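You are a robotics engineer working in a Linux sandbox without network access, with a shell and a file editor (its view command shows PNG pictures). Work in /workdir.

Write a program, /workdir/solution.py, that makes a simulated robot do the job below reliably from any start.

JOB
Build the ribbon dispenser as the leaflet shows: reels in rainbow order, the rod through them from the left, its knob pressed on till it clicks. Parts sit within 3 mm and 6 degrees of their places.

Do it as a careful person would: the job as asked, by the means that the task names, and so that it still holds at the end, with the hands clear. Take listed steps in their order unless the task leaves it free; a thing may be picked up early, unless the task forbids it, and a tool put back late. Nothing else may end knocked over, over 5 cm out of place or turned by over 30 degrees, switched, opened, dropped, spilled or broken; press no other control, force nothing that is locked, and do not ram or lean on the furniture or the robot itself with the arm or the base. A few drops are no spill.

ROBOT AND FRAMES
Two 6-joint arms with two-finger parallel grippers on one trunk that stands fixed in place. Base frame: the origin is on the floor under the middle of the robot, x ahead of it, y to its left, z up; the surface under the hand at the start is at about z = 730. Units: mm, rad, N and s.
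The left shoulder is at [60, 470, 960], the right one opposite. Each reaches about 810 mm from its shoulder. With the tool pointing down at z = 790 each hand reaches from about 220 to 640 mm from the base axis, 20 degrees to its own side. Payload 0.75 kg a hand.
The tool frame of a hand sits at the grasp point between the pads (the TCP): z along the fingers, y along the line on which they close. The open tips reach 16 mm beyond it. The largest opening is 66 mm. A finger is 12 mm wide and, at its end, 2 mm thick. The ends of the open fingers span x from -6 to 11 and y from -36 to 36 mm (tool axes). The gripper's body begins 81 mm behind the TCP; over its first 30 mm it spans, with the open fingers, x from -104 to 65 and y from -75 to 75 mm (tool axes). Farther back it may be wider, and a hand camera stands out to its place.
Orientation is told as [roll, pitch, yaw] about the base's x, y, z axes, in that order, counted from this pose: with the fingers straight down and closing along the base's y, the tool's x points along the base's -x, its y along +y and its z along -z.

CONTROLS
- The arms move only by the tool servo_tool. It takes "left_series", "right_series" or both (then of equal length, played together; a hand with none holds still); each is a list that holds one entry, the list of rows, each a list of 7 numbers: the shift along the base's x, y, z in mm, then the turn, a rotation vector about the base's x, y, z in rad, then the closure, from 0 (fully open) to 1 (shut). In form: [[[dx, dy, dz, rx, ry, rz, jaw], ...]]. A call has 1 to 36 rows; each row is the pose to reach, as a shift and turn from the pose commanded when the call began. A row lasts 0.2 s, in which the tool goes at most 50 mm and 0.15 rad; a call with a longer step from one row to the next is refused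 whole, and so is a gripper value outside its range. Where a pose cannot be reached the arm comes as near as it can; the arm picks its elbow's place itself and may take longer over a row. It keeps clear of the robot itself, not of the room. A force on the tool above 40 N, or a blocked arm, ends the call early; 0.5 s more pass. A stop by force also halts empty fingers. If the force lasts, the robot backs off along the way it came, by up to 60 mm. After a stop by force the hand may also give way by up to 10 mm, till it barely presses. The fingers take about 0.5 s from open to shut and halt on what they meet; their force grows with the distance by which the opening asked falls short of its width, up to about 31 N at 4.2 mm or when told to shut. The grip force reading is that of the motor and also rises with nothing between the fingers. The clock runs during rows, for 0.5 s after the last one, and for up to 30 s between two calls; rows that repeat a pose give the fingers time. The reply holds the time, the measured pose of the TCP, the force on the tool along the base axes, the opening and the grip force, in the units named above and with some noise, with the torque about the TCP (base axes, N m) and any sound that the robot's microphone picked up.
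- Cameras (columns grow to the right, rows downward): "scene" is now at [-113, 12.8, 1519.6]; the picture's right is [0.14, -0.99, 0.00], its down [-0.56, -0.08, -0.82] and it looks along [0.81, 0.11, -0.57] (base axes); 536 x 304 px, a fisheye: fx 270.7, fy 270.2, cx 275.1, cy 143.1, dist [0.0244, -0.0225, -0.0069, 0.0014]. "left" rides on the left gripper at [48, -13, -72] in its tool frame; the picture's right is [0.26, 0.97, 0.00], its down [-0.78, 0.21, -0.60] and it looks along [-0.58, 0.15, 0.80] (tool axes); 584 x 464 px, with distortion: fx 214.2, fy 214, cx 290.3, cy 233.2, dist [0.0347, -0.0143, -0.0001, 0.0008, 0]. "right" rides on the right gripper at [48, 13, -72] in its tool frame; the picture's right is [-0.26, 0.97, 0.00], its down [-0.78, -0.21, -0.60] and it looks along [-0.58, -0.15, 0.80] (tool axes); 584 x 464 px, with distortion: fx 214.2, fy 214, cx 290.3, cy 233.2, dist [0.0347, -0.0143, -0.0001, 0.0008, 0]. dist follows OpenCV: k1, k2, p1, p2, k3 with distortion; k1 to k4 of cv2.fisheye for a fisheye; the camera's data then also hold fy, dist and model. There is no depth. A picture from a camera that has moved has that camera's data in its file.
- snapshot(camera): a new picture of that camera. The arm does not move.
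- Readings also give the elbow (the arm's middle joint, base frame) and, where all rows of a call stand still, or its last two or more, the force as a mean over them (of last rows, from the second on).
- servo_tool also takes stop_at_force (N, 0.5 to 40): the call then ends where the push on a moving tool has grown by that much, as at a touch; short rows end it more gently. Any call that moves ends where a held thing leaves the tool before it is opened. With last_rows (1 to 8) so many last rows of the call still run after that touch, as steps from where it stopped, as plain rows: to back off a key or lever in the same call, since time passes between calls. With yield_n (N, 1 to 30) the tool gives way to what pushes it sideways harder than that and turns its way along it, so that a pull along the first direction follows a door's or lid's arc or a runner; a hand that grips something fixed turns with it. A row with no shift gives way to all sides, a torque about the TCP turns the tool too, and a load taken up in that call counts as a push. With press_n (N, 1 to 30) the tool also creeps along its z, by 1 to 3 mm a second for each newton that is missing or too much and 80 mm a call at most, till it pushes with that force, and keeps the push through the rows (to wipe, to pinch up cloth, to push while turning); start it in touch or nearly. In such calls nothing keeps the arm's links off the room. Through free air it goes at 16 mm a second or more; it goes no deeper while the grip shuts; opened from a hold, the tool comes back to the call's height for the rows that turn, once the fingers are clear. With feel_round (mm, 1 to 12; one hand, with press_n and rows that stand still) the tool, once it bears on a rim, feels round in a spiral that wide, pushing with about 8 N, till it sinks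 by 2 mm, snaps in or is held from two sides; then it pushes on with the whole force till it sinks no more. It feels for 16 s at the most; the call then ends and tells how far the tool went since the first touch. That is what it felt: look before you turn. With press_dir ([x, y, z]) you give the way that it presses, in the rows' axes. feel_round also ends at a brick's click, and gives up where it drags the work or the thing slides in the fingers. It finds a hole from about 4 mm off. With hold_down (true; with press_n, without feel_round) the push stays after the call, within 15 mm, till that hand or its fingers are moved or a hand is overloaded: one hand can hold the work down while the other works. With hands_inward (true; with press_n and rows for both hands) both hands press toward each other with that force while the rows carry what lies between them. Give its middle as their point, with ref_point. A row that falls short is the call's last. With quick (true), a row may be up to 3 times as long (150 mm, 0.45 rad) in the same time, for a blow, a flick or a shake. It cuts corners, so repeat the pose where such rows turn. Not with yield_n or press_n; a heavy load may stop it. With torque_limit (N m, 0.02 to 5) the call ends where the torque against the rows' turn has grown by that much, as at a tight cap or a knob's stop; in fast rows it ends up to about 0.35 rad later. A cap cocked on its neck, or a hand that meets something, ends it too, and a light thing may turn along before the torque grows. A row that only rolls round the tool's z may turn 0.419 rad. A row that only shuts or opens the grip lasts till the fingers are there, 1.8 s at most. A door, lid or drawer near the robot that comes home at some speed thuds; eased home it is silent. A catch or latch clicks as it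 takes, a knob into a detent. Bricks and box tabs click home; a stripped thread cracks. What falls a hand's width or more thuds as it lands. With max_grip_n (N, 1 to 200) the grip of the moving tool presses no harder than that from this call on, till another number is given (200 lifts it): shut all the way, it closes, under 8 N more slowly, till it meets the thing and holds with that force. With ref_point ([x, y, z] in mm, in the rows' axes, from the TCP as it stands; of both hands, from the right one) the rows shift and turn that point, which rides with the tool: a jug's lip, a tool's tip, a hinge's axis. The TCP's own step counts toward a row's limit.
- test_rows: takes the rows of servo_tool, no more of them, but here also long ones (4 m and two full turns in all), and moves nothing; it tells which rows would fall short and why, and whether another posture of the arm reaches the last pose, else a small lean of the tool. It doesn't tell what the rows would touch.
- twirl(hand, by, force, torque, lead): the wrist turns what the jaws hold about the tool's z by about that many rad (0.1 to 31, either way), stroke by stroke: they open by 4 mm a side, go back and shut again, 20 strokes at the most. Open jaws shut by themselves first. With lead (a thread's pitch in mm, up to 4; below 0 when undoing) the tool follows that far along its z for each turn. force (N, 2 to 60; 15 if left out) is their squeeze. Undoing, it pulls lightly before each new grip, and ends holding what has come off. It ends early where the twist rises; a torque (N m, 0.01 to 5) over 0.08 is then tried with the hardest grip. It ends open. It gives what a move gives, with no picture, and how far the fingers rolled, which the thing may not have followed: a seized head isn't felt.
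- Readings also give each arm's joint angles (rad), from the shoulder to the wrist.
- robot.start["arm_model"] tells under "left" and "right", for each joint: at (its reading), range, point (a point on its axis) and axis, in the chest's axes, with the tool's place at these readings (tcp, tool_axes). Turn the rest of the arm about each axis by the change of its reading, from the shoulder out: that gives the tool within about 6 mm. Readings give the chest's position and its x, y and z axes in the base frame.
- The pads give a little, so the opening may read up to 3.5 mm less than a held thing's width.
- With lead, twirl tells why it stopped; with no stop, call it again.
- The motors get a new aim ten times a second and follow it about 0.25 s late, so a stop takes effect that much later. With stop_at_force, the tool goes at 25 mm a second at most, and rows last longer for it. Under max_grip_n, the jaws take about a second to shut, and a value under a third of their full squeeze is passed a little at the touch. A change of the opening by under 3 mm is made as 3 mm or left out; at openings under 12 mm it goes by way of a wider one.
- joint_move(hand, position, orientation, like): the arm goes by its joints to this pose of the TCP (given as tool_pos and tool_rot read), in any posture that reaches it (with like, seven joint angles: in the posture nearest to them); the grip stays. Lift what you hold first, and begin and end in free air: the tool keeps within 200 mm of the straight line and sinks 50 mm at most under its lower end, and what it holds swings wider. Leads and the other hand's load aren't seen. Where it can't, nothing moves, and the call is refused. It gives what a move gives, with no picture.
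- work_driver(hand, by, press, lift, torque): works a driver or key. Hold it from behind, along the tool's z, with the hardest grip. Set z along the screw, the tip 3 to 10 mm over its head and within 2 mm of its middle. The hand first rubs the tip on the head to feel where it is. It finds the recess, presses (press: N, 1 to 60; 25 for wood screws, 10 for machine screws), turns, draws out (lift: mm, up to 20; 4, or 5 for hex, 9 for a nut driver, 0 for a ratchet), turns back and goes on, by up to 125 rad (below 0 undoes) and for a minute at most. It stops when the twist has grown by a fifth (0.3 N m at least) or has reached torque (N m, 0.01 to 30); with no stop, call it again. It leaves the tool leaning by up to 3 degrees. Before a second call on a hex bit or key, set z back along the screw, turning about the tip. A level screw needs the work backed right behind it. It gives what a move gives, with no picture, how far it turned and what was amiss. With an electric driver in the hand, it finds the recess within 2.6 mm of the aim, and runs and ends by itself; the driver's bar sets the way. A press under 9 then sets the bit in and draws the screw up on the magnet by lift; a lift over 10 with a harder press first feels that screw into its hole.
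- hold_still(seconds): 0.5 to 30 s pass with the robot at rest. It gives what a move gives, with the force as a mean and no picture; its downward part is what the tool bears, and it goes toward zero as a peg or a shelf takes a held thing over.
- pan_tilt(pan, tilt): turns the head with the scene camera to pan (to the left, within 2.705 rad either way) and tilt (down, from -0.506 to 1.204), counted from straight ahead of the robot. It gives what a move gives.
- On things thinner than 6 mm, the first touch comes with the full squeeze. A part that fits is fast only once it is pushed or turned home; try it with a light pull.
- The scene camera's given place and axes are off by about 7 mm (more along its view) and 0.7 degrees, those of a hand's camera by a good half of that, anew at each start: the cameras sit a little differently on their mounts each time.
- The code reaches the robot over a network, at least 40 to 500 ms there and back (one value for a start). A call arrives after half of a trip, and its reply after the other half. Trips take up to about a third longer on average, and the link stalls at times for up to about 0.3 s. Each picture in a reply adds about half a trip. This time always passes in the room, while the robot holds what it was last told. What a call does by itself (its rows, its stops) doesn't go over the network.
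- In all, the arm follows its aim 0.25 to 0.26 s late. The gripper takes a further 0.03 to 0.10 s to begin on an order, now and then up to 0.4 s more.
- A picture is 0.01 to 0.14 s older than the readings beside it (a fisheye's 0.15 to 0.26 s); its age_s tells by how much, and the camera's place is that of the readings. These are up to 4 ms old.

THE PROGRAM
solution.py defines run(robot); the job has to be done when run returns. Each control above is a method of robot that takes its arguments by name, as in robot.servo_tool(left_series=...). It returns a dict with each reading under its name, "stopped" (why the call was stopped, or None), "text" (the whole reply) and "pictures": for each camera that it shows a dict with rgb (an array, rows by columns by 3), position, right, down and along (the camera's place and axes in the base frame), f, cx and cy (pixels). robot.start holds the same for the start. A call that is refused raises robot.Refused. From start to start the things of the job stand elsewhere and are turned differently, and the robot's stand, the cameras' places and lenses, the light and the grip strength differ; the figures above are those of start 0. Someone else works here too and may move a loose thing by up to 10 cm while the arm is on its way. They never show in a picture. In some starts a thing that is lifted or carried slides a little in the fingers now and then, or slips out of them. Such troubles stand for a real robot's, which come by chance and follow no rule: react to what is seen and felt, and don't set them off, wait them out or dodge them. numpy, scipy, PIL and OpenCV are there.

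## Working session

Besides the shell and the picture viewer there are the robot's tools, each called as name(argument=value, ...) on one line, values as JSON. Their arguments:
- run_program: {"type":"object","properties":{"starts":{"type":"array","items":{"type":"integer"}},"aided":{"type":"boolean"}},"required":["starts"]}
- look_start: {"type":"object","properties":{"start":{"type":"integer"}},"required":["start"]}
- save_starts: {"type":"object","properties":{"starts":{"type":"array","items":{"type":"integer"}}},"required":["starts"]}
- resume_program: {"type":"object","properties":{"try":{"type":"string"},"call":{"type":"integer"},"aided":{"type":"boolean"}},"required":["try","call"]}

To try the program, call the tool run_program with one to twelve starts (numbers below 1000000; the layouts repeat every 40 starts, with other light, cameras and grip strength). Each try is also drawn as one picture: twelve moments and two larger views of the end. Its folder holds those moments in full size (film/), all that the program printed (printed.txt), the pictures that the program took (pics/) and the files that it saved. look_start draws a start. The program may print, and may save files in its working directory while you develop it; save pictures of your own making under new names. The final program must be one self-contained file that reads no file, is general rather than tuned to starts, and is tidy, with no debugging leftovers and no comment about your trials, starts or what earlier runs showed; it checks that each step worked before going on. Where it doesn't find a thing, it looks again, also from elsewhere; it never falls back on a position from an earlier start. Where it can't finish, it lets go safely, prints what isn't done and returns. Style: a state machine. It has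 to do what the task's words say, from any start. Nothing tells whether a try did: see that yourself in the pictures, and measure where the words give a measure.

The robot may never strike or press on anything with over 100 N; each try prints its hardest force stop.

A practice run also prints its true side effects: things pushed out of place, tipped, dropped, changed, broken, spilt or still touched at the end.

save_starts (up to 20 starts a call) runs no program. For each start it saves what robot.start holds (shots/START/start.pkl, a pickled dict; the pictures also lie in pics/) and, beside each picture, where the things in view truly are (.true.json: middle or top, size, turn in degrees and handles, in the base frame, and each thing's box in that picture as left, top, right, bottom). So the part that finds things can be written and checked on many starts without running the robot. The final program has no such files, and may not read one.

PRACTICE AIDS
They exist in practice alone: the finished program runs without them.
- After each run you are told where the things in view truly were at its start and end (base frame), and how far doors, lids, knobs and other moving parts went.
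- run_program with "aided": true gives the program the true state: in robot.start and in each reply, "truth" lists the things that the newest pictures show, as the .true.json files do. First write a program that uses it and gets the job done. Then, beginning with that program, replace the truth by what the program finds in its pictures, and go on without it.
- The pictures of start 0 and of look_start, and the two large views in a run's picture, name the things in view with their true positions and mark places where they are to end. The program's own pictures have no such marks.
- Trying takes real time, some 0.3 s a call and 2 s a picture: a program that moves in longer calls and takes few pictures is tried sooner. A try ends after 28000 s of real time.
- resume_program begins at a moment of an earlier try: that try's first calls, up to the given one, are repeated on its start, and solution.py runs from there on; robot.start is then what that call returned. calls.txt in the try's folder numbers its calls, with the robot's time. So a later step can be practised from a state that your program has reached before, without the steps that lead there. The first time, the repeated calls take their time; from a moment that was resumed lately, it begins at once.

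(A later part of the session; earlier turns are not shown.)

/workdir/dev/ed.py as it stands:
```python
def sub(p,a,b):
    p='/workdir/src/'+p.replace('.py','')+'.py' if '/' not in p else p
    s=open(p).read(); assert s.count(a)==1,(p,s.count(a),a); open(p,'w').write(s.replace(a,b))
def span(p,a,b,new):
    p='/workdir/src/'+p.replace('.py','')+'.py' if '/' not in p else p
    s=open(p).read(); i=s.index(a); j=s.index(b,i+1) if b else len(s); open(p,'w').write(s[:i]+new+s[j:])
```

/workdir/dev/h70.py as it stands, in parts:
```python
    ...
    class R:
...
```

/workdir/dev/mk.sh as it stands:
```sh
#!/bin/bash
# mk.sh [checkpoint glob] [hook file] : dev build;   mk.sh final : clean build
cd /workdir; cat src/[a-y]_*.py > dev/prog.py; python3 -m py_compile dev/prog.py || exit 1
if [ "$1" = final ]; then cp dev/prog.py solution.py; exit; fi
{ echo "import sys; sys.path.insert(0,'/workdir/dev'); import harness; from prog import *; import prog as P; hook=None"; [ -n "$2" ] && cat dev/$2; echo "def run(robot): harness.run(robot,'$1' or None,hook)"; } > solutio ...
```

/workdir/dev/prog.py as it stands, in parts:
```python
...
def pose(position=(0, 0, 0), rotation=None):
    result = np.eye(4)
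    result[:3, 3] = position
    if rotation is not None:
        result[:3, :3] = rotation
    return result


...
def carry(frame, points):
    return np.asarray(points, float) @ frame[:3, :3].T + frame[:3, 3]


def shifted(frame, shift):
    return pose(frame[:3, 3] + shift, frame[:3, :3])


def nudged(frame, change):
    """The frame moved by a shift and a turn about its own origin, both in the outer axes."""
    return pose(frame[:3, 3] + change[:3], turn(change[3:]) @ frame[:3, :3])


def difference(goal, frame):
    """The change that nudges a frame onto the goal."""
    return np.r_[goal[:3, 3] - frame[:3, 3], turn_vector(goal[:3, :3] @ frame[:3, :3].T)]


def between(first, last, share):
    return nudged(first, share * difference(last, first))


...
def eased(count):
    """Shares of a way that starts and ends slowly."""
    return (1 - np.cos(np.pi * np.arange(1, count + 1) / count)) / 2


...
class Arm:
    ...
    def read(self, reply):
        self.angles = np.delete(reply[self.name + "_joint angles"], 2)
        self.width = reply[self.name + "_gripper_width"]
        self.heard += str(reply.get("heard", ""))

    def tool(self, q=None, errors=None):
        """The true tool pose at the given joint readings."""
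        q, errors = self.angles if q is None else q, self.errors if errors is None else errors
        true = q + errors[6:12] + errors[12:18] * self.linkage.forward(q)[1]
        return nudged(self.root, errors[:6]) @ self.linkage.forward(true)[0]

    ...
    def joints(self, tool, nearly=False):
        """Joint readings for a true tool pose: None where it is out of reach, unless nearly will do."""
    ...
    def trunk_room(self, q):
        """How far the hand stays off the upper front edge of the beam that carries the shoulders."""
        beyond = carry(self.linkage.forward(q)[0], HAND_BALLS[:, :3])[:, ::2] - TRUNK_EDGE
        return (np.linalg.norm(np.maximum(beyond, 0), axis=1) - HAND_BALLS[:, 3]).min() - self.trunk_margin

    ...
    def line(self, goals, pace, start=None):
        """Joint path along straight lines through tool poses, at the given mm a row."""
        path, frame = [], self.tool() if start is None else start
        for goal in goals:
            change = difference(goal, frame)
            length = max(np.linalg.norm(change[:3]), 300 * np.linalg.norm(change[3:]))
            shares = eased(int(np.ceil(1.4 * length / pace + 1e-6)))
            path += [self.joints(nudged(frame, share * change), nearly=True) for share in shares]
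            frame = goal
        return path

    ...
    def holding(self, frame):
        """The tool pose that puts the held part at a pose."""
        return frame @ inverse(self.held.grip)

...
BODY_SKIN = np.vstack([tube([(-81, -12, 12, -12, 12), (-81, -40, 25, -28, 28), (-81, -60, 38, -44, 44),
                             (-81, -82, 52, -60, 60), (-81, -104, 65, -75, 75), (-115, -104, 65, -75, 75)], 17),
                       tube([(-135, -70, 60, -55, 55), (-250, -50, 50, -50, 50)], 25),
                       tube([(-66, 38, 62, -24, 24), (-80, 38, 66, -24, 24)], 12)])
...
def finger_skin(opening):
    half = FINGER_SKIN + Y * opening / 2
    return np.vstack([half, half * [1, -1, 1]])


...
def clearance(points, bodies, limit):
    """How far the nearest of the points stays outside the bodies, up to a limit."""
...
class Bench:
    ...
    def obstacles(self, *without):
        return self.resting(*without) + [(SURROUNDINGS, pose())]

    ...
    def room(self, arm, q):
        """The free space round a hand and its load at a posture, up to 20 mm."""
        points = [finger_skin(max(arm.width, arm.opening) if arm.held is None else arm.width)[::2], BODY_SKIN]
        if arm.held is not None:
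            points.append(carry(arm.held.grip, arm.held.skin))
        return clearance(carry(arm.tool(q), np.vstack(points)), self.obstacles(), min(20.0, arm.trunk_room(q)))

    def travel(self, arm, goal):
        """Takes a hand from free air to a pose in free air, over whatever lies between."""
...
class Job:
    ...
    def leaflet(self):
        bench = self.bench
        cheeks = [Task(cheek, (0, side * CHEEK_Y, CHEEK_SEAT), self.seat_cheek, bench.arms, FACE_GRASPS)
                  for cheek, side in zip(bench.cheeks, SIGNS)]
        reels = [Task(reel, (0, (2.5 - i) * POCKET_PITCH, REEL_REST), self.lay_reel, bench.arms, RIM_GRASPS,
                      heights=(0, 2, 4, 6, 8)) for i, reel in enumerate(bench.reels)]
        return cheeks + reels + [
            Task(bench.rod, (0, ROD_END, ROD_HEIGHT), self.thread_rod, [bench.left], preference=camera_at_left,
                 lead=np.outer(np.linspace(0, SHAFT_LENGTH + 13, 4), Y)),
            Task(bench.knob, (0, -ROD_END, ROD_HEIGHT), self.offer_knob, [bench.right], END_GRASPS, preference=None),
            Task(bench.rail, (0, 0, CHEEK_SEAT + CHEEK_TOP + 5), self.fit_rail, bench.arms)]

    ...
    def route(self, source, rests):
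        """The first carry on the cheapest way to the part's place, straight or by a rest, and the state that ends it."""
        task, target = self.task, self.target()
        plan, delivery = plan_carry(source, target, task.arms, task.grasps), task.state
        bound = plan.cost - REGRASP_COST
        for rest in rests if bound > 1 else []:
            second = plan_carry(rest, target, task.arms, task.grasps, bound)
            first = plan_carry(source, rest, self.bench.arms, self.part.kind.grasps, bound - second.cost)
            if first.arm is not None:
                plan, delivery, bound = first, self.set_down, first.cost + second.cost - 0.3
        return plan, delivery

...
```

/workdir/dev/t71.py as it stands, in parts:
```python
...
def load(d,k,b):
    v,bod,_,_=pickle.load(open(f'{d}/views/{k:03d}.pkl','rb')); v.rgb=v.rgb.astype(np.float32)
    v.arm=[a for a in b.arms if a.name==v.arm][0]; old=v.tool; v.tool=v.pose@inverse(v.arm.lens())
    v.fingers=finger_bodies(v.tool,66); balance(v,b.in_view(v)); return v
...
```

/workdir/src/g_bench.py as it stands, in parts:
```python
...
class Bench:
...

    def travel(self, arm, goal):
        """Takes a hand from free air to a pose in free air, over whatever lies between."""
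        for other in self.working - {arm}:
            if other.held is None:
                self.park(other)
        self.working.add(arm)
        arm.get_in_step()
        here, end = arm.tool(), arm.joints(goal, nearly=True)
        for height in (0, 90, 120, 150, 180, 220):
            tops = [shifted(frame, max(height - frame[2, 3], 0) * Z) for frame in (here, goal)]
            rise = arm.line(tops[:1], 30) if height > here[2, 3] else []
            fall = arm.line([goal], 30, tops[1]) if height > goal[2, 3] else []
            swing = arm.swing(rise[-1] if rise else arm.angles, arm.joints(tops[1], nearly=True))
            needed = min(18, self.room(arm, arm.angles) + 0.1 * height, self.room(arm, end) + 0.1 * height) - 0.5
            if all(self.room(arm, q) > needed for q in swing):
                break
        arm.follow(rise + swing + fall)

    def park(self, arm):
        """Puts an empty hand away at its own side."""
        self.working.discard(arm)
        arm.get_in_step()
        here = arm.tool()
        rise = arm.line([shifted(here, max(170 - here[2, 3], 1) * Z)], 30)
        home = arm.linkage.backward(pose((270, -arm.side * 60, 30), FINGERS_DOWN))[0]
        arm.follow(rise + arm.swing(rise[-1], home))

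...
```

View /workdir/v/a.png

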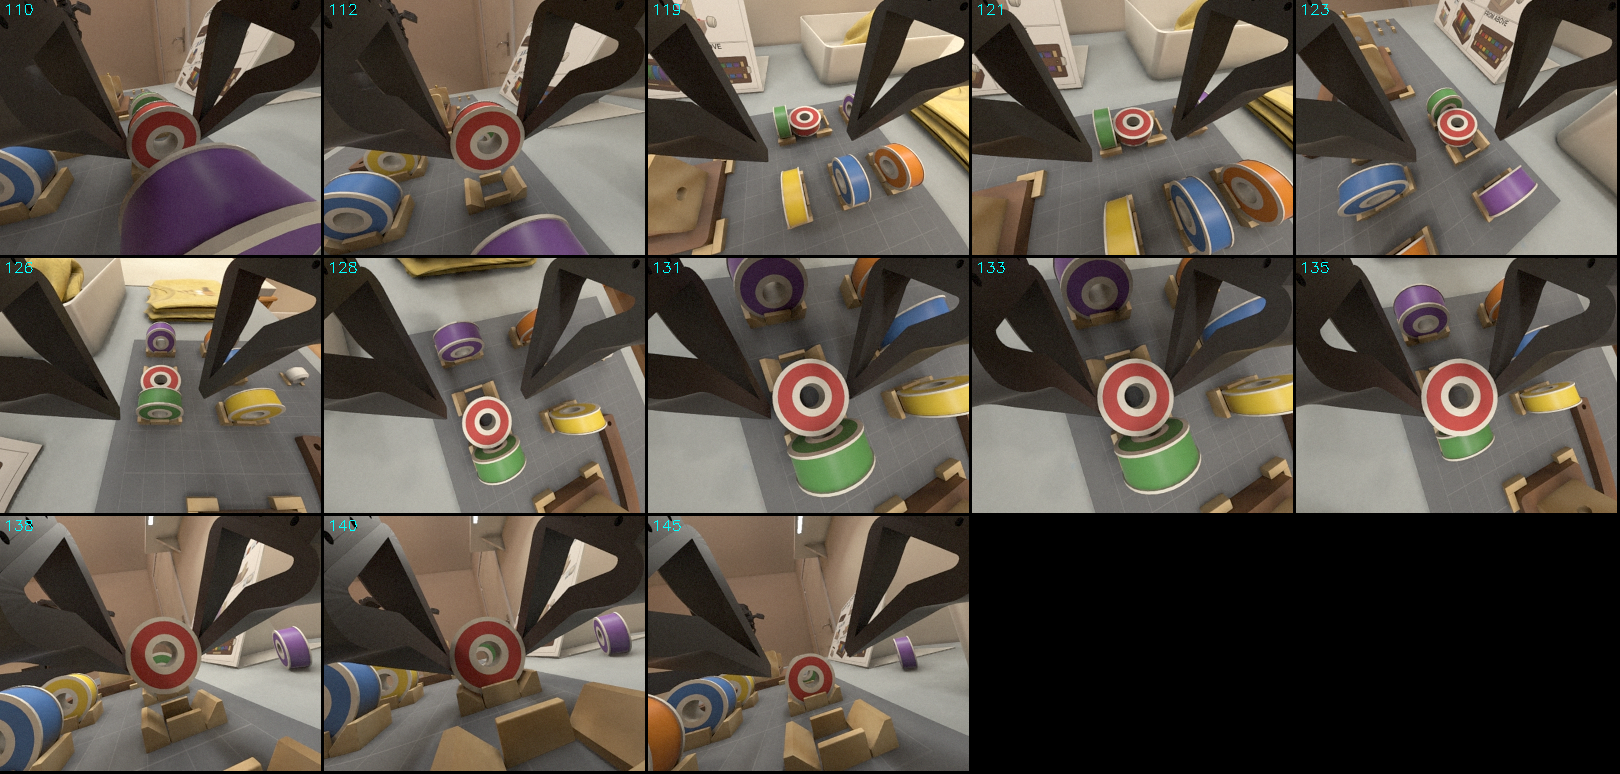

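```bash
cd /workdir/dev; cat > t76.py <<'EOF'
from t71 import *
for a in sys.argv[1:]:
    job,st,n=H.U(open(glob.glob('/workdir/runs/'+a)[0],'rb')).load(); b=job.bench; part=job.part; arm=job.arm
    pur=b.reels[5]; print(a,pur.pose[:3,3])
    def follow(path,free=True):
        last=arm.angles
        for i,q in enumerate(path):
            T=arm.tool(q); pts=np.vstack([finger_skin(arm.width),BODY_SKIN]); d=[clearance(carry(T,p[None]),[(pur.shape,pur.pose)],60.) for p in pts]; k=np.argmin(d)
            if d[k]<40: print(i,T[:3,3],'cam',carry(T,(48,13,-72)),'z',T[:3,2],'x',T[:3,0],'room %.1f'%b.room(arm,q),'purple %.1f'%d[k],pts[k])
    arm.follow=follow; print('start room',b.room(arm,arm.angles))
    b.travel(arm,arm.holding(shifted(job.plan.end,25*Z)))
    T=arm.holding(job.plan.end); print('end body',clearance(carry(T,BODY_SKIN),b.obstacles(part),30.))
EOF
OMP_NUM_THREADS=1 python3 t76.py '044_start7/ck/135_set*' '044_start17/ck/133_set*'
```

```text
044_start7/ck/135_set* [  75.  -300.    27.3]
start room -0.10882846171008964
0 [  73.5 -219.3   58.7] cam [  91.2 -215.7  144.3] z [ 0.   0.5 -0.9] x [0.1 0.9 0.5] room -0.1 purple 33.1 [-20.7  35.7 -34.7]
1 [  73.4 -219.4   58.5] cam [  90.4 -215.7  144.3] z [ 0.   0.5 -0.9] x [0.1 0.9 0.5] room -0.0 purple 33.3 [-20.7  35.7 -34.7]
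2 [  73.2 -219.5   58.3] cam [  89.1 -215.7  144.2] z [ 0.   0.5 -0.9] x [0.1 0.9 0.5] room 0.1 purple 33.7 [-20.7  35.7 -34.7]
3 [  72.9 -219.7   57.9] cam [  87.2 -215.9  144.2] z [ 0.   0.5 -0.9] x [0.  0.9 0.5] room 0.2 purple 33.7 [-82.   0. -81.]
4 [  72.6 -220.    57.5] cam [  84.7 -216.1  144.1] z [ 0.   0.5 -0.9] x [-0.   0.9  0.5] room 0.4 purple 32.3 [-82.   0. -81.]
5 [  72.2 -220.3   57. ] cam [  81.8 -216.5  143.9] z [ 0.   0.5 -0.9] x [-0.1  0.9  0.5] room 0.6 purple 30.9 [-82.   0. -81.]
6 [  71.8 -220.7   56.5] cam [  78.3 -217.3  143.7] z [ 0.   0.5 -0.8] x [-0.1  0.8  0.5] room 0.9 purple 28.9 [-82. -15. -81.]
7 [  71.3 -221.1   55.9] cam [  74.3 -218.3  143.3] z [-0.   0.5 -0.8] x [-0.2  0.8  0.5] room 1.1 purple 26.6 [-82. -15. -81.]
8 [  70.8 -221.6   55.3] cam [  69.8 -219.9  142.8] z [-0.   0.6 -0.8] x [-0.3  0.8  0.5] room 1.4 purple 26.3 [-82. -15. -81.]
9 [  70.4 -222.1   54.8] cam [  65.  -221.9  142.1] z [-0.   0.6 -0.8] x [-0.4  0.8  0.5] room 1.7 purple 22.9 [-20.7 -35.7 -34.7]
10 [  69.9 -222.6   54.2] cam [  59.9 -224.6  141.1] z [-0.   0.6 -0.8] x [-0.5  0.7  0.5] room 2.1 purple 19.5 [-20.7 -35.7 -34.7]
11 [  69.4 -223.2   53.6] cam [  54.5 -227.9  139.7] z [-0.   0.6 -0.8] x [-0.6  0.7  0.5] room 2.7 purple 16.7 [-20.7 -43.1 -34.7]
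12 [  69.  -223.8   53.1] cam [  49.2 -231.9  138. ] z [-0.   0.6 -0.8] x [-0.7  0.6  0.5] room 3.5 purple 11.5 [-20.7 -43.1 -34.7]
13 [  68.6 -224.4   52.7] cam [  43.9 -236.5  135.7] z [-0.   0.6 -0.8] x [-0.7  0.5  0.4] room 3.9 purple 8.9 [-20.7 -43.1 -34.7]
14 [  68.3 -225.1   52.3] cam [  38.8 -241.8  133. ] z [-0.   0.6 -0.8] x [-0.8  0.4  0.4] room 4.6 purple 4.1 [-23.3 -46.7 -43.3]
15 [  68.1 -225.9   52. ] cam [  34.2 -247.7  129.7] z [-0.   0.6 -0.8] x [-0.9  0.3  0.3] room 3.8 purple 0.9 [-23.3 -46.7 -43.3]
16 [  68.  -226.6   51.8] cam [  30.1 -254.   125.8] z [-0.   0.7 -0.7] x [-0.9  0.2  0.3] room 3.1 purple -1.6 [-23.3 -46.7 -43.3]
17 [  67.9 -227.4   51.7] cam [  26.6 -260.6  121.4] z [-0.   0.7 -0.7] x [-1.   0.1  0.2] room 3.5 purple -1.2 [-23.3 -46.7 -43.3]
18 [  67.9 -228.3   51.7] cam [  24.  -267.5  116.5] z [-0.   0.7 -0.7] x [-1.   0.   0.1] room 5.8 purple -0.4 [ -5.3 -46.7 -43.3]
19 [  68.  -229.2   51.7] cam [  22.3 -274.3  111.1] z [-0.   0.7 -0.7] x [-1.  -0.1 -0. ] room 9.2 purple -0.6 [-14.3 -46.7 -43.3]
20 [  68.2 -230.1   51.9] cam [  21.5 -281.   105.5] z [-0.   0.7 -0.7] x [-1.  -0.2 -0.1] room 9.0 purple -2.3 [ 12.7 -46.7 -43.3]
21 [  68.5 -231.1   52.1] cam [  21.6 -287.5   99.7] z [-0.   0.7 -0.7] x [-1.  -0.2 -0.2] room 6.3 purple -4.3 [ 21.7 -46.7 -43.3]
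22 [  68.9 -232.1   52.4] cam [  22.5 -293.6   93.9] z [-0.   0.8 -0.7] x [-0.9 -0.3 -0.3] room 3.9 purple -6.0 [ 21.7 -46.7 -43.3]
23 [  69.3 -233.1   52.8] cam [  24.3 -299.2   88.2] z [-0.   0.8 -0.6] x [-0.8 -0.4 -0.4] room 1.3 purple -6.3 [ 21.7 -46.7 -43.3]
24 [  69.8 -234.1   53.2] cam [  26.7 -304.3   82.7] z [-0.   0.8 -0.6] x [-0.8 -0.4 -0.5] room 0.3 purple -6.2 [ 21.7 -46.7 -43.3]
25 [  70.3 -235.2   53.7] cam [  29.7 -308.9   77.6] z [-0.   0.8 -0.6] x [-0.7 -0.5 -0.6] room -0.3 purple -2.9 [ 21.7 -46.7 -43.3]
26 [  70.9 -236.2   54.1] cam [  33.1 -312.9   72.9] z [-0.   0.8 -0.6] x [-0.6 -0.5 -0.6] room 0.1 purple 0.1 [ 21.7 -29.4 -43.3]
27 [  71.5 -237.2   54.6] cam [  36.8 -316.3   68.7] z [-0.   0.8 -0.6] x [-0.5 -0.5 -0.7] room 2.1 purple 2.1 [ 21.7 -29.4 -43.3]
28 [  72.1 -238.2   55.1] cam [  40.6 -319.2   65.1] z [-0.   0.8 -0.6] x [-0.4 -0.5 -0.7] room 4.4 purple 4.4 [ 21.7 -29.4 -43.3]
29 [  72.6 -239.1   55.6] cam [  44.3 -321.7   62. ] z [-0.   0.8 -0.6] x [-0.4 -0.5 -0.8] room 7.1 purple 7.0 [ 20.3 -35.7 -34.7]
30 [  73.2 -240.    56. ] cam [  47.9 -323.7   59.5] z [-0.   0.8 -0.5] x [-0.3 -0.5 -0.8] room 7.1 purple 7.1 [ 20.3 -28.4 -34.7]
31 [  73.7 -240.8   56.5] cam [  51.2 -325.4   57.4] z [-0.   0.8 -0.5] x [-0.2 -0.5 -0.8] room 8.0 purple 8.0 [ 38.   -4.8 -66. ]
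32 [  74.1 -241.5   56.8] cam [  54.1 -326.7   55.8] z [-0.   0.9 -0.5] x [-0.2 -0.5 -0.8] room 8.8 purple 8.8 [ 38.   -4.8 -66. ]
33 [  74.5 -242.1   57.1] cam [  56.6 -327.7   54.6] z [ 0.   0.9 -0.5] x [-0.1 -0.5 -0.9] room 8.9 purple 8.9 [ 38.    4.8 -66. ]
34 [  74.8 -242.6   57.4] cam [  58.6 -328.5   53.7] z [ 0.   0.9 -0.5] x [-0.1 -0.5 -0.9] room 9.5 purple 9.5 [ 38.    4.8 -66. ]
35 [  75.  -242.9   57.6] cam [  60.1 -329.    53.1] z [ 0.   0.9 -0.5] x [-0.  -0.5 -0.9] room 9.9 purple 9.9 [ 38.    4.8 -66. ]
36 [  75.2 -243.1   57.7] cam [  60.9 -329.3   52.8] z [ 0.   0.9 -0.5] x [-0.  -0.5 -0.9] room 10.1 purple 10.1 [ 38.   14.4 -66. ]
37 [  75.2 -243.2   57.7] cam [  61.2 -329.4   52.6] z [ 0.   0.9 -0.5] x [-0.  -0.5 -0.9] room 10.2 purple 10.2 [ 38.   14.4 -66. ]
end body 8.611812929975585
044_start17/ck/133_set* [  75.  -300.    27.3]
start room -0.36531291731319016
0 [  76.7 -260.9   74.1] cam [  65.9 -263.6  160.9] z [-0.2 -0.5 -0.9] x [-0.2 -0.8  0.5] room 9.6 purple 15.9 [  4.6 -24.4  16. ]
8 [  65.9 -261.8  109.9] cam [  62.7 -272.7  196.7] z [-0.2 -0.4 -0.9] x [-0.1 -0.9  0.4] room 20.0 purple 39.6 [ -3.  -24.4  16. ]
9 [  62.3 -261.7  106.8] cam [  61.6 -275.7  193.2] z [-0.2 -0.4 -0.9] x [-0.1 -0.9  0.4] room 20.0 purple 34.9 [ -3.  -26.9  16. ]
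10 [  58.3 -261.4  103.5] cam [  60.2 -278.8  189.2] z [-0.3 -0.3 -0.9] x [-0.1 -0.9  0.4] room 20.0 purple 30.1 [ -3.  -26.9  16. ]
11 [  54.  -260.9  100.1] cam [  58.7 -282.2  184.9] z [-0.3 -0.3 -0.9] x [-0.1 -0.9  0.3] room 20.0 purple 25.5 [ -3.  -26.9  16. ]
12 [  49.6 -260.    96.9] cam [  57.  -285.6  180.2] z [-0.3 -0.3 -0.9] x [-0.1 -1.   0.3] room 20.0 purple 22.7 [  0.8 -26.9  16. ]
13 [  45.2 -258.8   93.8] cam [  55.2 -288.9  175.3] z [-0.3 -0.2 -0.9] x [-0.1 -1.   0.2] room 20.0 purple 20.7 [  4.6 -26.9  16. ]
14 [  40.9 -257.2   91. ] cam [  53.2 -292.2  170.2] z [-0.4 -0.1 -0.9] x [-0.1 -1.   0.2] room 20.0 purple 20.1 [  8.4 -26.9  16. ]
15 [  36.8 -255.2   88.5] cam [  51.2 -295.3  165. ] z [-0.4 -0.1 -0.9] x [-0.  -1.   0.1] room 20.0 purple 22.1 [ 10.6 -29.5   7. ]
16 [  33.1 -252.9   86.6] cam [  49.3 -298.1  159.7] z [-0.4 -0.  -0.9] x [-0. -1.  0.] room 20.0 purple 24.1 [ 12.2 -31.4   0.6]
17 [  29.9 -250.3   85.1] cam [  47.3 -300.7  154.5] z [-0.4  0.  -0.9] x [-0. -1. -0.] room 19.9 purple 25.7 [ 13.9 -33.4  -6.3]
18 [  27.4 -247.5   84.3] cam [  45.6 -303.   149.4] z [-0.4  0.1 -0.9] x [-0.  -1.  -0.1] room 19.8 purple 27.5 [ 15.6 -35.4 -13.1]
19 [  25.6 -244.5   84. ] cam [  44.  -304.9  144.6] z [-0.4  0.2 -0.9] x [-0.  -1.  -0.2] room 20.0 purple 28.7 [ 16.4 -36.4 -16.6]
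20 [  24.6 -241.6   84.3] cam [  42.8 -306.5  140.1] z [-0.4  0.2 -0.9] x [-0.1 -1.  -0.2] room 20.0 purple 30.2 [ 17.3 -37.4 -20. ]
21 [  24.5 -238.8   85.2] cam [  41.9 -307.9  135.9] z [-0.4  0.3 -0.8] x [-0.1 -0.9 -0.3] room 20.0 purple 31.6 [ 19.  -39.4 -26. ]
22 [  25.2 -236.2   86.6] cam [  41.4 -309.1  132.1] z [-0.4  0.4 -0.8] x [-0.1 -0.9 -0.4] room 20.0 purple 32.1 [ 19.  -39.4 -26. ]
23 [  26.7 -233.9   88.4] cam [  41.4 -310.2  128.7] z [-0.4  0.4 -0.8] x [-0.1 -0.9 -0.5] room 20.0 purple 34.0 [ 19.  -39.4 -26. ]
24 [  29.  -232.1   90.6] cam [  41.8 -311.1  125.8] z [-0.4  0.5 -0.8] x [-0.1 -0.9 -0.5] room 20.0 purple 35.5 [ 19.  -39.4 -26. ]
25 [  32.  -230.7   93.1] cam [  42.6 -312.1  123.3] z [-0.4  0.6 -0.7] x [-0.1 -0.8 -0.6] room 20.0 purple 36.4 [ 19.  -39.4 -26. ]
26 [  35.5 -229.9   95.8] cam [  43.9 -313.2  121.2] z [-0.3  0.6 -0.7] x [-0.1 -0.8 -0.6] room 20.0 purple 38.4 [ 19.  -39.4 -26. ]
40 [  75.3 -243.   104.6] cam [  63.7 -329.6   99.9] z [-0.   0.9 -0.5] x [ 0.  -0.5 -0.9] room 20.0 purple 32.5 [ 62.    4.8 -66. ]
41 [  75.3 -243.    73.7] cam [  63.7 -329.6   69. ] z [-0.   0.9 -0.5] x [ 0.  -0.5 -0.9] room 17.9 purple 17.9 [ 54. -24. -66.]
42 [  75.3 -243.    58.3] cam [  63.7 -329.6   53.6] z [-0.   0.9 -0.5] x [ 0.  -0.5 -0.9] room 10.1 purple 10.1 [ 38.   -4.8 -66. ]
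end body 9.770962442020316
```

```bash
cd /workdir/dev; cat > u.py <<'EOF'
from ed import *
span('g_bench','        here, end = arm.tool(), arm.joints(goal','    def park','''        here, ends = arm.tool(), [(arm.tool(q), self.room(arm, q)) for q in (arm.angles, arm.joints(goal, nearly=True))]

        def passes(q):
            return self.room(arm, q) > min(18, *(room + 0.2 * sweep(arm.tool(q), end, 100) for end, room in ends)) - 0.5

        for height in (0, 90, 120, 150, 180, 220):
            tops = [shifted(frame, max(height - frame[2, 3], 0) * Z) for frame in (here, goal)]
            rise = arm.line(tops[:1], 30) if height > here[2, 3] else []
            fall = arm.line([goal], 30, tops[1]) if height > goal[2, 3] else []
            swing = arm.swing(rise[-1] if rise else arm.angles, arm.joints(tops[1], nearly=True))
            if all(map(passes, swing)):
                break
        arm.follow(rise + swing + fall)

''')
sub('a_geometry','def between(','''def sweep(first, last, radius):
    """About how far the points within a radius of a frame go from one pose to another."""
    change = difference(last, first)
    return max(np.linalg.norm(change[:3]), radius * np.linalg.norm(change[3:]))


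def between(''')
sub('e_arm','''            change = difference(goal, frame)
            length = max(np.linalg.norm(change[:3]), 300 * np.linalg.norm(change[3:]))
            shares = eased(int(np.ceil(1.4 * length / pace + 1e-6)))
            path += [self.joints(nudged(frame, share * change), nearly=True) for share in shares]
''','''            shares = eased(int(np.ceil(1.4 * sweep(frame, goal, 300) / pace + 1e-6)))
            path += [self.joints(between(frame, goal, share), nearly=True) for share in shares]
''')
EOF
PYTHONPATH=. python3 u.py; ./mk.sh "" h70.py; cat > t77.py <<'EOF'
# compare travel heights old/new on logged checkpoints
from t71 import *
import re,textwrap,collections
old=open('/workdir/src_043/g_bench.py').read(); old=old[old.index('    def travel'):old.index('    def park')]; ns=dict(vars(P)); exec(textwrap.dedent(old),ns)
for d in sorted(glob.glob('/workdir/runs/'+sys.argv[1]+'*')):
  for ck in sorted(glob.glob(d+'/ck/*')):
    st=os.path.basename(ck)[4:-4]; off={'set_down':25*Z,'seat_cheek':30*Z,'lay_reel':32*Z,'thread_rod':189*Y,'offer_knob':(0,-30,28),'fit_rail':25*Z,'take':0}.get(st)
    if off is None: continue
    job,st,n=H.U(open(ck,'rb')).load(); b=job.bench; arm=job.arm; b.working={arm}; arm.in_step=True; R=[]
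    if st=='take': arm.opening=job.plan.grasp.opening
    goal=job.plan.start@job.plan.grasp.pose@pose(-50*Z) if st=='take' else arm.holding(shifted(job.plan.end,off))
    arm.follow=lambda path,free=True: R.append((round(max(arm.tool(q)[2,3] for q in path)),len(path),round(min(b.room(arm,q) for q in path),1)))
    ns['travel'](b,arm,goal); b.travel(arm,goal)
    if R[0]!=R[1] or R[1][2]<4: print(d[-7:],n,st,job.part.name,'ends %.1f %.1f'%(b.room(arm,arm.angles),b.room(arm,arm.joints(goal,True))),*[' %d/%d/%.1f'%r for r in R])
EOF
OMP_NUM_THREADS=1 python3 t77.py 044
```

```text
start12 135 lay_reel red reel ends 5.9 3.3  220/49/3.3  220/49/3.3
start12 154 lay_reel orange reel ends 20.0 3.6  156/47/3.6  156/47/3.6
start17 124 take red reel ends 19.6 10.3  220/49/-9.6  220/49/-9.6
start17 184 lay_reel orange reel ends 20.0 3.6  126/41/3.6  158/44/3.6
start17 270 lay_reel blue reel ends 20.0 3.4  154/31/3.4  154/31/3.4
start17 293 lay_reel blue reel ends 20.0 3.4  180/38/3.4  180/38/3.4
start17 315 lay_reel purple reel ends 20.0 3.5  151/29/3.5  151/29/3.5
start26 201 set_down yellow reel ends 2.6 20.0  67/17/3.5  67/17/3.5
start26 227 lay_reel yellow reel ends 20.0 4.5  120/45/4.5  150/47/4.5
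_start7 135 set_down red reel ends -0.1 10.2  59/38/-0.3  220/52/0.3
_start7 186 lay_reel orange reel ends 20.0 3.7  152/42/3.7  152/42/3.7
_start7 207 lay_reel yellow reel ends 20.0 3.9  154/33/3.9  154/33/3.9
_start7 227 lay_reel yellow reel ends 20.0 3.9  90/7/3.9  90/7/3.9
_start7 265 lay_reel blue reel ends 20.0 3.7  150/44/3.7  150/44/3.7
_start7 288 lay_reel blue reel ends 20.0 3.7  180/41/3.7  180/41/3.7
```

```bash
cd /workdir/dev; cat > t78.py <<'EOF'
from t71 import *
for a in sys.argv[1:]:
    job,st,n=H.U(open(glob.glob('/workdir/runs/'+a)[0],'rb')).load(); b=job.bench; arm=job.arm; b.working={arm}; arm.in_step=True
    off={'set_down':25*Z,'seat_cheek':30*Z,'lay_reel':32*Z}.get(st)
    if st=='take': arm.opening=job.plan.grasp.opening
    goal=job.plan.start@job.plan.grasp.pose@pose(-50*Z) if st=='take' else arm.holding(shifted(job.plan.end,off))
    here=arm.tool(); print(a,here[:3,3],goal[:3,3],arm.angles,arm.joints(goal,True))
    for height in (0, 90, 120, 150, 180, 220):
            tops = [shifted(frame, max(height - frame[2, 3], 0) * Z) for frame in (here, goal)]
            rise = arm.line(tops[:1], 30) if height > here[2, 3] else []
            fall = arm.line([goal], 30, tops[1]) if height > goal[2, 3] else []
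            swing = arm.swing(rise[-1] if rise else arm.angles, arm.joints(tops[1], nearly=True))
            print(height,[round(min([b.room(arm,q) for q in p]+[99]),1) for p in (rise,swing,fall)],'trunk %.0f'%min(arm.trunk_room(q) for q in swing),'lowest',min((arm.tool(q)[:3,3] for q in swing),key=lambda p:p[2]))
EOF
OMP_NUM_THREADS=1 python3 t78.py '044_start17/ck/124_take*' '044_start7/ck/135_set*' '044_start12/ck/135_lay*'
```

```text
044_start17/ck/124_take* [  74.6 -220.9   77. ] [  84.  -236.9   68.6] [ 0.4  0.5  1.7 -0.   0.9  1.6] [ 0.5  0.8  1.3 -0.4  1.4 -0.8]
0 [99, np.float64(-18.3), 99] trunk 236 lowest [  78.9 -231.3   66. ]
90 [20.0, np.float64(-18.3), np.float64(10.3)] trunk 239 lowest [  76.9 -228.1   83.9]
120 [20.0, np.float64(-18.5), np.float64(10.3)] trunk 248 lowest [  77.3 -228.7  114.2]
150 [20.0, np.float64(-18.7), np.float64(10.3)] trunk 259 lowest [  77.8 -229.2  144.4]
180 [20.0, np.float64(-17.0), np.float64(10.3)] trunk 273 lowest [  78.4 -229.8  174.7]
220 [20.0, np.float64(-9.6), np.float64(10.3)] trunk 289 lowest [  79.1 -230.6  214.9]
044_start7/ck/135_set* [  73.5 -219.3   58.7] [  75.2 -243.2   57.7] [0.2 0.8 1.3 0.6 1.  1.5] [ 0.   1.   1.3  1.1  1.2 -2.2]
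0 [99, np.float64(-0.3), 99] trunk 323 lowest [  67.9 -228.3   51.7]
90 [np.float64(9.7), np.float64(3.9), np.float64(10.2)] trunk 326 lowest [  68.  -227.2   83.6]
120 [np.float64(9.4), np.float64(3.6), np.float64(10.2)] trunk 332 lowest [  68.2 -227.4  113.7]
150 [np.float64(2.8), np.float64(3.5), np.float64(10.2)] trunk 339 lowest [  68.4 -227.2  143.8]
180 [np.float64(2.2), np.float64(3.3), np.float64(10.2)] trunk 348 lowest [  68.7 -227.   174. ]
220 [np.float64(0.3), np.float64(3.7), np.float64(10.2)] trunk 363 lowest [  69.2 -226.3  214.2]
044_start12/ck/135_lay* [  73.2 -154.4   59.9] [ 0.2 55.5 81.7] [0.5 0.9 1.1 0.3 1.1 2. ] [ 0.8  0.9  1.   0.7  0.7 -1.2]
0 [99, np.float64(-1.1), 99] trunk 208 lowest [  73.1 -153.9   59.9]
90 [np.float64(13.7), np.float64(-1.1), np.float64(3.3)] trunk 209 lowest [ 47.8 -56.1  86.2]
120 [np.float64(13.7), np.float64(8.5), np.float64(3.3)] trunk 218 lowest [ 48.2 -56.5 116. ]
150 [np.float64(9.7), np.float64(11.5), np.float64(3.3)] trunk 229 lowest [ 47.1 -52.4 145.7]
180 [np.float64(9.3), np.float64(11.3), np.float64(3.3)] trunk 243 lowest [ 47.6 -52.9 175.4]
220 [np.float64(8.3), np.float64(12.8), np.float64(3.3)] trunk 265 lowest [ 48.3 -53.5 215.1]
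```

```bash
cd /workdir; find runs -name '*.pkl' -delete; tail -3 solution.py
```

```text
    job.most=6
WHICH=('cheek',); ONLY=2
def run(robot): harness.run(robot,'' or None,hook)
```

run_program(starts=[1,2,4,20,18,27])

```text
start 1: the program ran to its end; ended at 821 s after 273 calls; force stops 0; side effects: none; picture: runs/045_start1/film.png
truly, at the start (base frame, mm): end cheek middle [575.0, 260.0, 777.0], turned -90.0 degrees; end cheek middle [575.0, 180.0, 777.0], turned -90.0 degrees; red satin reel middle [575.0, -290.0, 763.0], turned 10.0 degrees; orange satin reel middle [475.0, -350.0, 763.0], turned 11.0 degrees; yellow satin reel middle [475.0, -230.0, 763.0], turned 17.0 degrees; green satin reel middle [575.0, -230.0, 763.0], turned 12.0 degrees; blue satin reel middle [475.0, -290.0, 763.0], turned 13.0 degrees; purple satin reel middle [575.0, -350.0, 763.0], turned 8.0 degrees; reel rod middle [404.0, 217.0, 753.0], turned 0.0 degrees; tie rail middle [377.0, -147.0, 741.0], turned -90.0 degrees; rod knob middle [371.0, -290.0, 747.0], turned 180.0 degrees; ribbon project board middle [470.0, -30.0, 741.0], turned -90.0 degrees; dispenser base middle [500.0, -50.0, 752.0], turned -90.0 degrees
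truly, at the end (base frame, mm): end cheek middle [499.0, 26.0, 781.0], turned -90.0 degrees; end cheek middle [500.0, -127.0, 781.0], turned 91.0 degrees; red satin reel middle [575.0, -290.0, 763.0], turned 5.0 degrees; orange satin reel middle [475.0, -350.0, 763.0], turned 4.0 degrees; yellow satin reel middle [475.0, -230.0, 763.0], turned 6.0 degrees; green satin reel middle [575.0, -230.0, 763.0], turned 6.0 degrees; blue satin reel middle [475.0, -290.0, 763.0], turned 5.0 degrees; purple satin reel middle [575.0, -350.0, 763.0], turned 4.0 degrees; reel rod middle [404.0, 217.0, 753.0], turned 0.0 degrees; tie rail middle [377.0, -147.0, 741.0], turned -90.0 degrees; rod knob middle [371.0, -290.0, 747.0], turned 180.0 degrees; folded yellow t-shirt middle [505.0, -555.0, 761.0], turned -89.0 degrees; folded yellow t-shirt middle [515.0, -551.0, 740.0], turned -91.0 degrees
TEST DROP of cheek in row 14
TEST DROP of cheek in row 7
the dispenser is built

start 2: the program ran to its end; ended at 798 s after 239 calls; force stops 0; side effects: none; picture: runs/045_start2/film.png
truly, at the start (base frame, mm): end cheek middle [575.0, 160.0, 777.0], turned -90.0 degrees; end cheek middle [575.0, 80.0, 777.0], turned -90.0 degrees; red satin reel middle [575.0, -390.0, 763.0], turned 8.0 degrees; orange satin reel middle [475.0, -450.0, 763.0], turned 10.0 degrees; yellow satin reel middle [475.0, -330.0, 763.0], turned 14.0 degrees; green satin reel middle [575.0, -330.0, 763.0], turned 10.0 degrees; blue satin reel middle [475.0, -390.0, 763.0], turned 11.0 degrees; purple satin reel middle [575.0, -450.0, 763.0], turned 7.0 degrees; reel rod middle [404.0, 117.0, 753.0], turned 0.0 degrees; tie rail middle [365.0, -150.0, 741.0], turned -92.0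 degrees; rod knob middle [371.0, -390.0, 747.0], turned 180.0 degrees; ribbon project board middle [470.0, -130.0, 741.0], turned -90.0 degrees; dispenser base middle [500.0, -150.0, 752.0], turned -90.0 degrees; folded yellow t-shirt middle [505.0, -655.0, 761.0], turned -89.0 degrees; folded yellow t-shirt middle [515.0, -651.0, 740.0], turned -91.0 degrees
truly, at the end (base frame, mm): end cheek middle [281.0, 23.0, 759.0], turned -85.0 degrees; end cheek middle [549.0, 13.0, 741.0], turned 152.0 degrees; red satin reel middle [575.0, -390.0, 763.0], turned 4.0 degrees; orange satin reel middle [475.0, -450.0, 763.0], turned 3.0 degrees; yellow satin reel middle [475.0, -330.0, 763.0], turned 4.0 degrees; green satin reel middle [575.0, -330.0, 763.0], turned 4.0 degrees; blue satin reel middle [475.0, -390.0, 763.0], turned 4.0 degrees; purple satin reel middle [575.0, -450.0, 763.0], turned 3.0 degrees; reel rod middle [406.0, 117.0, 753.0], turned -180.0 degrees; tie rail middle [365.0, -150.0, 741.0], turned -92.0 degrees; rod knob middle [371.0, -390.0, 747.0], turned 180.0 degrees; folded yellow t-shirt middle [505.0, -655.0, 761.0], turned -89.0 degrees; folded yellow t-shirt middle [515.0, -651.0, 740.0], turned -91.0 degrees; dispenser base middle [500.0, -150.0, 752.0], turned -90.0 degrees; ribbon project board middle [470.0, -130.0, 741.0], turned -90.0 degrees
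TEST DROP of cheek in row 4
no grasp is found for the cheek
no grasp is found for the cheek
no grasp is found for the cheek
no grasp is found for the cheek
no grasp is found for the cheek
no grasp is found for the cheek
GIVE UP cheek
TEST DROP of cheek in row 15
no grasp is found for the cheek
no grasp is found for the cheek
no grasp is found for the cheek
no grasp is found for the cheek
no grasp is found for the cheek
no grasp is found for the cheek
GIVE UP cheek
not done: the whole dispenser

start 4: the program ran to its end; ended at 621 s after 198 calls; force stops 0; side effects: none; picture: runs/045_start4/film.png
truly, at the start (base frame, mm): end cheek middle [475.0, 210.0, 777.0], turned -90.0 degrees; end cheek middle [475.0, 130.0, 777.0], turned -90.0 degrees; red satin reel middle [475.0, -340.0, 763.0], turned 10.0 degrees; orange satin reel middle [375.0, -400.0, 763.0], turned 11.0 degrees; yellow satin reel middle [375.0, -280.0, 763.0], turned 17.0 degrees; green satin reel middle [475.0, -280.0, 763.0], turned 13.0 degrees; blue satin reel middle [375.0, -340.0, 763.0], turned 13.0 degrees; purple satin reel middle [475.0, -400.0, 763.0], turned 8.0 degrees; reel rod middle [304.0, 167.0, 753.0], turned 0.0 degrees; tie rail middle [271.0, -202.0, 741.0], turned 117.0 degrees; rod knob middle [271.0, -340.0, 747.0], turned 180.0 degrees; dispenser base middle [400.0, -100.0, 752.0], turned -90.0 degrees; ribbon project board middle [370.0, -80.0, 741.0], turned -90.0 degrees; folded yellow t-shirt middle [405.0, -605.0, 761.0], turned -89.0 degrees; folded yellow t-shirt middle [415.0, -601.0, 740.0], turned -91.0 degrees; dispenser leaflet middle [688.0, -60.0, 863.0], turned -90.0 degrees
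truly, at the end (base frame, mm): end cheek middle [399.0, -24.0, 781.0], turned -90.0 degrees; end cheek middle [400.0, -177.0, 781.0], turned 90.0 degrees; red satin reel middle [475.0, -340.0, 763.0], turned 6.0 degrees; orange satin reel middle [375.0, -400.0, 763.0], turned 5.0 degrees; yellow satin reel middle [375.0, -280.0, 763.0], turned 7.0 degrees; green satin reel middle [475.0, -280.0, 763.0], turned 7.0 degrees; blue satin reel middle [375.0, -340.0, 763.0], turned 6.0 degrees; purple satin reel middle [475.0, -400.0, 763.0], turned 5.0 degrees; reel rod middle [304.0, 167.0, 753.0], turned 0.0 degrees; tie rail middle [271.0, -202.0, 741.0], turned 117.0 degrees; rod knob middle [271.0, -341.0, 747.0], turned 180.0 degrees; folded yellow t-shirt middle [405.0, -605.0, 761.0], turned -89.0 degrees; folded yellow t-shirt middle [415.0, -601.0, 740.0], turned -91.0 degrees; dispenser base middle [400.0, -100.0, 752.0], turned -90.0 degrees; ribbon project board middle [370.0, -80.0, 741.0], turned -90.0 degrees
TEST DROP of cheek in row 8
TEST DROP of cheek in row 4
stopped in row 23 (left hand): the held thing left the tool; the commanded pose is now the measured one
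the dispenser is built

start 20: the program ran to its end; ended at 597 s after 203 calls; force stops 0; side effects: none; picture: runs/045_start20/film.png
truly, at the start (base frame, mm): end cheek middle [625.0, 210.0, 777.0], turned -90.0 degrees; end cheek middle [625.0, 130.0, 777.0], turned -90.0 degrees; red satin reel middle [625.0, -340.0, 763.0], turned 10.0 degrees; orange satin reel middle [525.0, -400.0, 763.0], turned 11.0 degrees; yellow satin reel middle [525.0, -280.0, 763.0], turned 17.0 degrees; green satin reel middle [625.0, -280.0, 763.0], turned 12.0 degrees; blue satin reel middle [525.0, -340.0, 763.0], turned 13.0 degrees; purple satin reel middle [625.0, -400.0, 763.0], turned 8.0 degrees; reel rod middle [454.0, 167.0, 753.0], turned 0.0 degrees; tie rail middle [424.0, -191.0, 741.0], turned 118.0 degrees; rod knob middle [421.0, -340.0, 747.0], turned 180.0 degrees; dispenser base middle [550.0, -100.0, 752.0], turned -90.0 degrees; ribbon project board middle [520.0, -80.0, 741.0], turned -90.0 degrees; folded yellow t-shirt middle [555.0, -605.0, 761.0], turned -89.0 degrees; folded yellow t-shirt middle [565.0, -601.0, 740.0], turned -91.0 degrees
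truly, at the end (base frame, mm): end cheek middle [711.0, 148.0, 760.0], turned -89.0 degrees; end cheek middle [549.0, -176.0, 781.0], turned -90.0 degrees; red satin reel middle [625.0, -340.0, 763.0], turned 5.0 degrees; orange satin reel middle [525.0, -400.0, 763.0], turned 4.0 degrees; yellow satin reel middle [525.0, -280.0, 763.0], turned 6.0 degrees; green satin reel middle [625.0, -280.0, 763.0], turned 6.0 degrees; blue satin reel middle [525.0, -340.0, 763.0], turned 5.0 degrees; purple satin reel middle [625.0, -400.0, 763.0], turned 4.0 degrees; reel rod middle [454.0, 167.0, 753.0], turned 0.0 degrees; tie rail middle [424.0, -191.0, 741.0], turned 118.0 degrees; rod knob middle [421.0, -341.0, 747.0], turned 180.0 degrees; folded yellow t-shirt middle [555.0, -605.0, 761.0], turned -89.0 degrees; folded yellow t-shirt middle [565.0, -601.0, 740.0], turned -91.0 degrees; dispenser base middle [550.0, -100.0, 752.0], turned -90.0 degrees
TEST DROP of cheek in row 7
TEST DROP of cheek in row 11
no grasp is found for the cheek
no grasp is found for the cheek
no grasp is found for the cheek
no grasp is found for the cheek
no grasp is found for the cheek
no grasp is found for the cheek
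GIVE UP cheek
the dispenser is built

start 18: the program ran to its end; ended at 722 s after 255 calls; force stops 0; side effects: none; picture: runs/045_start18/film.png
truly, at the start (base frame, mm): end cheek middle [575.0, 310.0, 777.0], turned -90.0 degrees; end cheek middle [575.0, 230.0, 777.0], turned -90.0 degrees; red satin reel middle [575.0, -240.0, 763.0], turned 9.0 degrees; orange satin reel middle [475.0, -300.0, 763.0], turned 11.0 degrees; yellow satin reel middle [475.0, -180.0, 763.0], turned 16.0 degrees; green satin reel middle [575.0, -180.0, 763.0], turned 12.0 degrees; blue satin reel middle [475.0, -240.0, 763.0], turned 13.0 degrees; purple satin reel middle [575.0, -300.0, 763.0], turned 8.0 degrees; reel rod middle [404.0, 267.0, 753.0], turned 0.0 degrees; tie rail middle [390.0, -85.0, 741.0], turned 100.0 degrees; rod knob middle [371.0, -240.0, 747.0], turned 180.0 degrees; ribbon project board middle [470.0, 20.0, 741.0], turned -90.0 degrees; dispenser base middle [500.0, 0.0, 752.0], turned -90.0 degrees; folded yellow t-shirt middle [505.0, -504.0, 761.0], turned -89.0 degrees; folded yellow t-shirt middle [515.0, -500.0, 740.0], turned -91.0 degrees
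truly, at the end (base frame, mm): end cheek middle [499.0, 77.0, 781.0], turned 90.0 degrees; end cheek middle [500.0, -77.0, 781.0], turned 90.0 degrees; red satin reel middle [575.0, -240.0, 763.0], turned 6.0 degrees; orange satin reel middle [475.0, -300.0, 763.0], turned 5.0 degrees; yellow satin reel middle [475.0, -180.0, 763.0], turned 8.0 degrees; green satin reel middle [575.0, -180.0, 763.0], turned 8.0 degrees; blue satin reel middle [475.0, -240.0, 763.0], turned 6.0 degrees; purple satin reel middle [575.0, -300.0, 763.0], turned 5.0 degrees; reel rod middle [404.0, 267.0, 753.0], turned 0.0 degrees; tie rail middle [390.0, -85.0, 741.0], turned 100.0 degrees; rod knob middle [371.0, -240.0, 747.0], turned 180.0 degrees; folded yellow t-shirt middle [505.0, -504.0, 761.0], turned -89.0 degrees; folded yellow t-shirt middle [515.0, -500.0, 740.0], turned -91.0 degrees
TEST DROP of cheek in row 5
TEST DROP of cheek in row 14
the dispenser is built

start 27: the program ran to its end; ended at 525 s after 170 calls; force stops 0; side effects: none; picture: runs/045_start27/film.png
truly, at the start (base frame, mm): end cheek middle [525.0, 160.0, 777.0], turned -90.0 degrees; end cheek middle [525.0, 80.0, 777.0], turned -90.0 degrees; red satin reel middle [525.0, -390.0, 763.0], turned 9.0 degrees; orange satin reel middle [425.0, -450.0, 763.0], turned 11.0 degrees; yellow satin reel middle [425.0, -330.0, 763.0], turned 16.0 degrees; green satin reel middle [525.0, -330.0, 763.0], turned 12.0 degrees; blue satin reel middle [425.0, -390.0, 763.0], turned 13.0 degrees; purple satin reel middle [525.0, -450.0, 763.0], turned 8.0 degrees; reel rod middle [354.0, 117.0, 753.0], turned 0.0 degrees; tie rail middle [342.0, -263.0, 741.0], turned 68.0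 degrees; rod knob middle [321.0, -390.0, 747.0], turned 180.0 degrees; ribbon project board middle [420.0, -130.0, 741.0], turned -90.0 degrees; dispenser base middle [450.0, -150.0, 752.0], turned -90.0 degrees
truly, at the end (base frame, mm): end cheek middle [450.0, -74.0, 781.0], turned -90.0 degrees; end cheek middle [449.0, -227.0, 781.0], turned -90.0 degrees; red satin reel middle [525.0, -390.0, 763.0], turned 6.0 degrees; orange satin reel middle [425.0, -450.0, 763.0], turned 5.0 degrees; yellow satin reel middle [425.0, -330.0, 763.0], turned 8.0 degrees; green satin reel middle [525.0, -330.0, 763.0], turned 8.0 degrees; blue satin reel middle [425.0, -390.0, 763.0], turned 6.0 degrees; purple satin reel middle [525.0, -450.0, 763.0], turned 5.0 degrees; reel rod middle [354.0, 117.0, 753.0], turned 0.0 degrees; tie rail middle [342.0, -263.0, 741.0], turned 68.0 degrees; rod knob middle [321.0, -391.0, 747.0], turned 180.0 degrees; folded yellow t-shirt middle [455.0, -655.0, 761.0], turned -89.0 degrees; folded yellow t-shirt middle [465.0, -651.0, 740.0], turned -91.0 degrees; dispenser base middle [450.0, -151.0, 752.0], turned -90.0 degrees; ribbon project board middle [420.0, -130.0, 741.0], turned -90.0 degrees
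TEST DROP of cheek in row 8
TEST DROP of cheek in row 7
the dispenser is built
```

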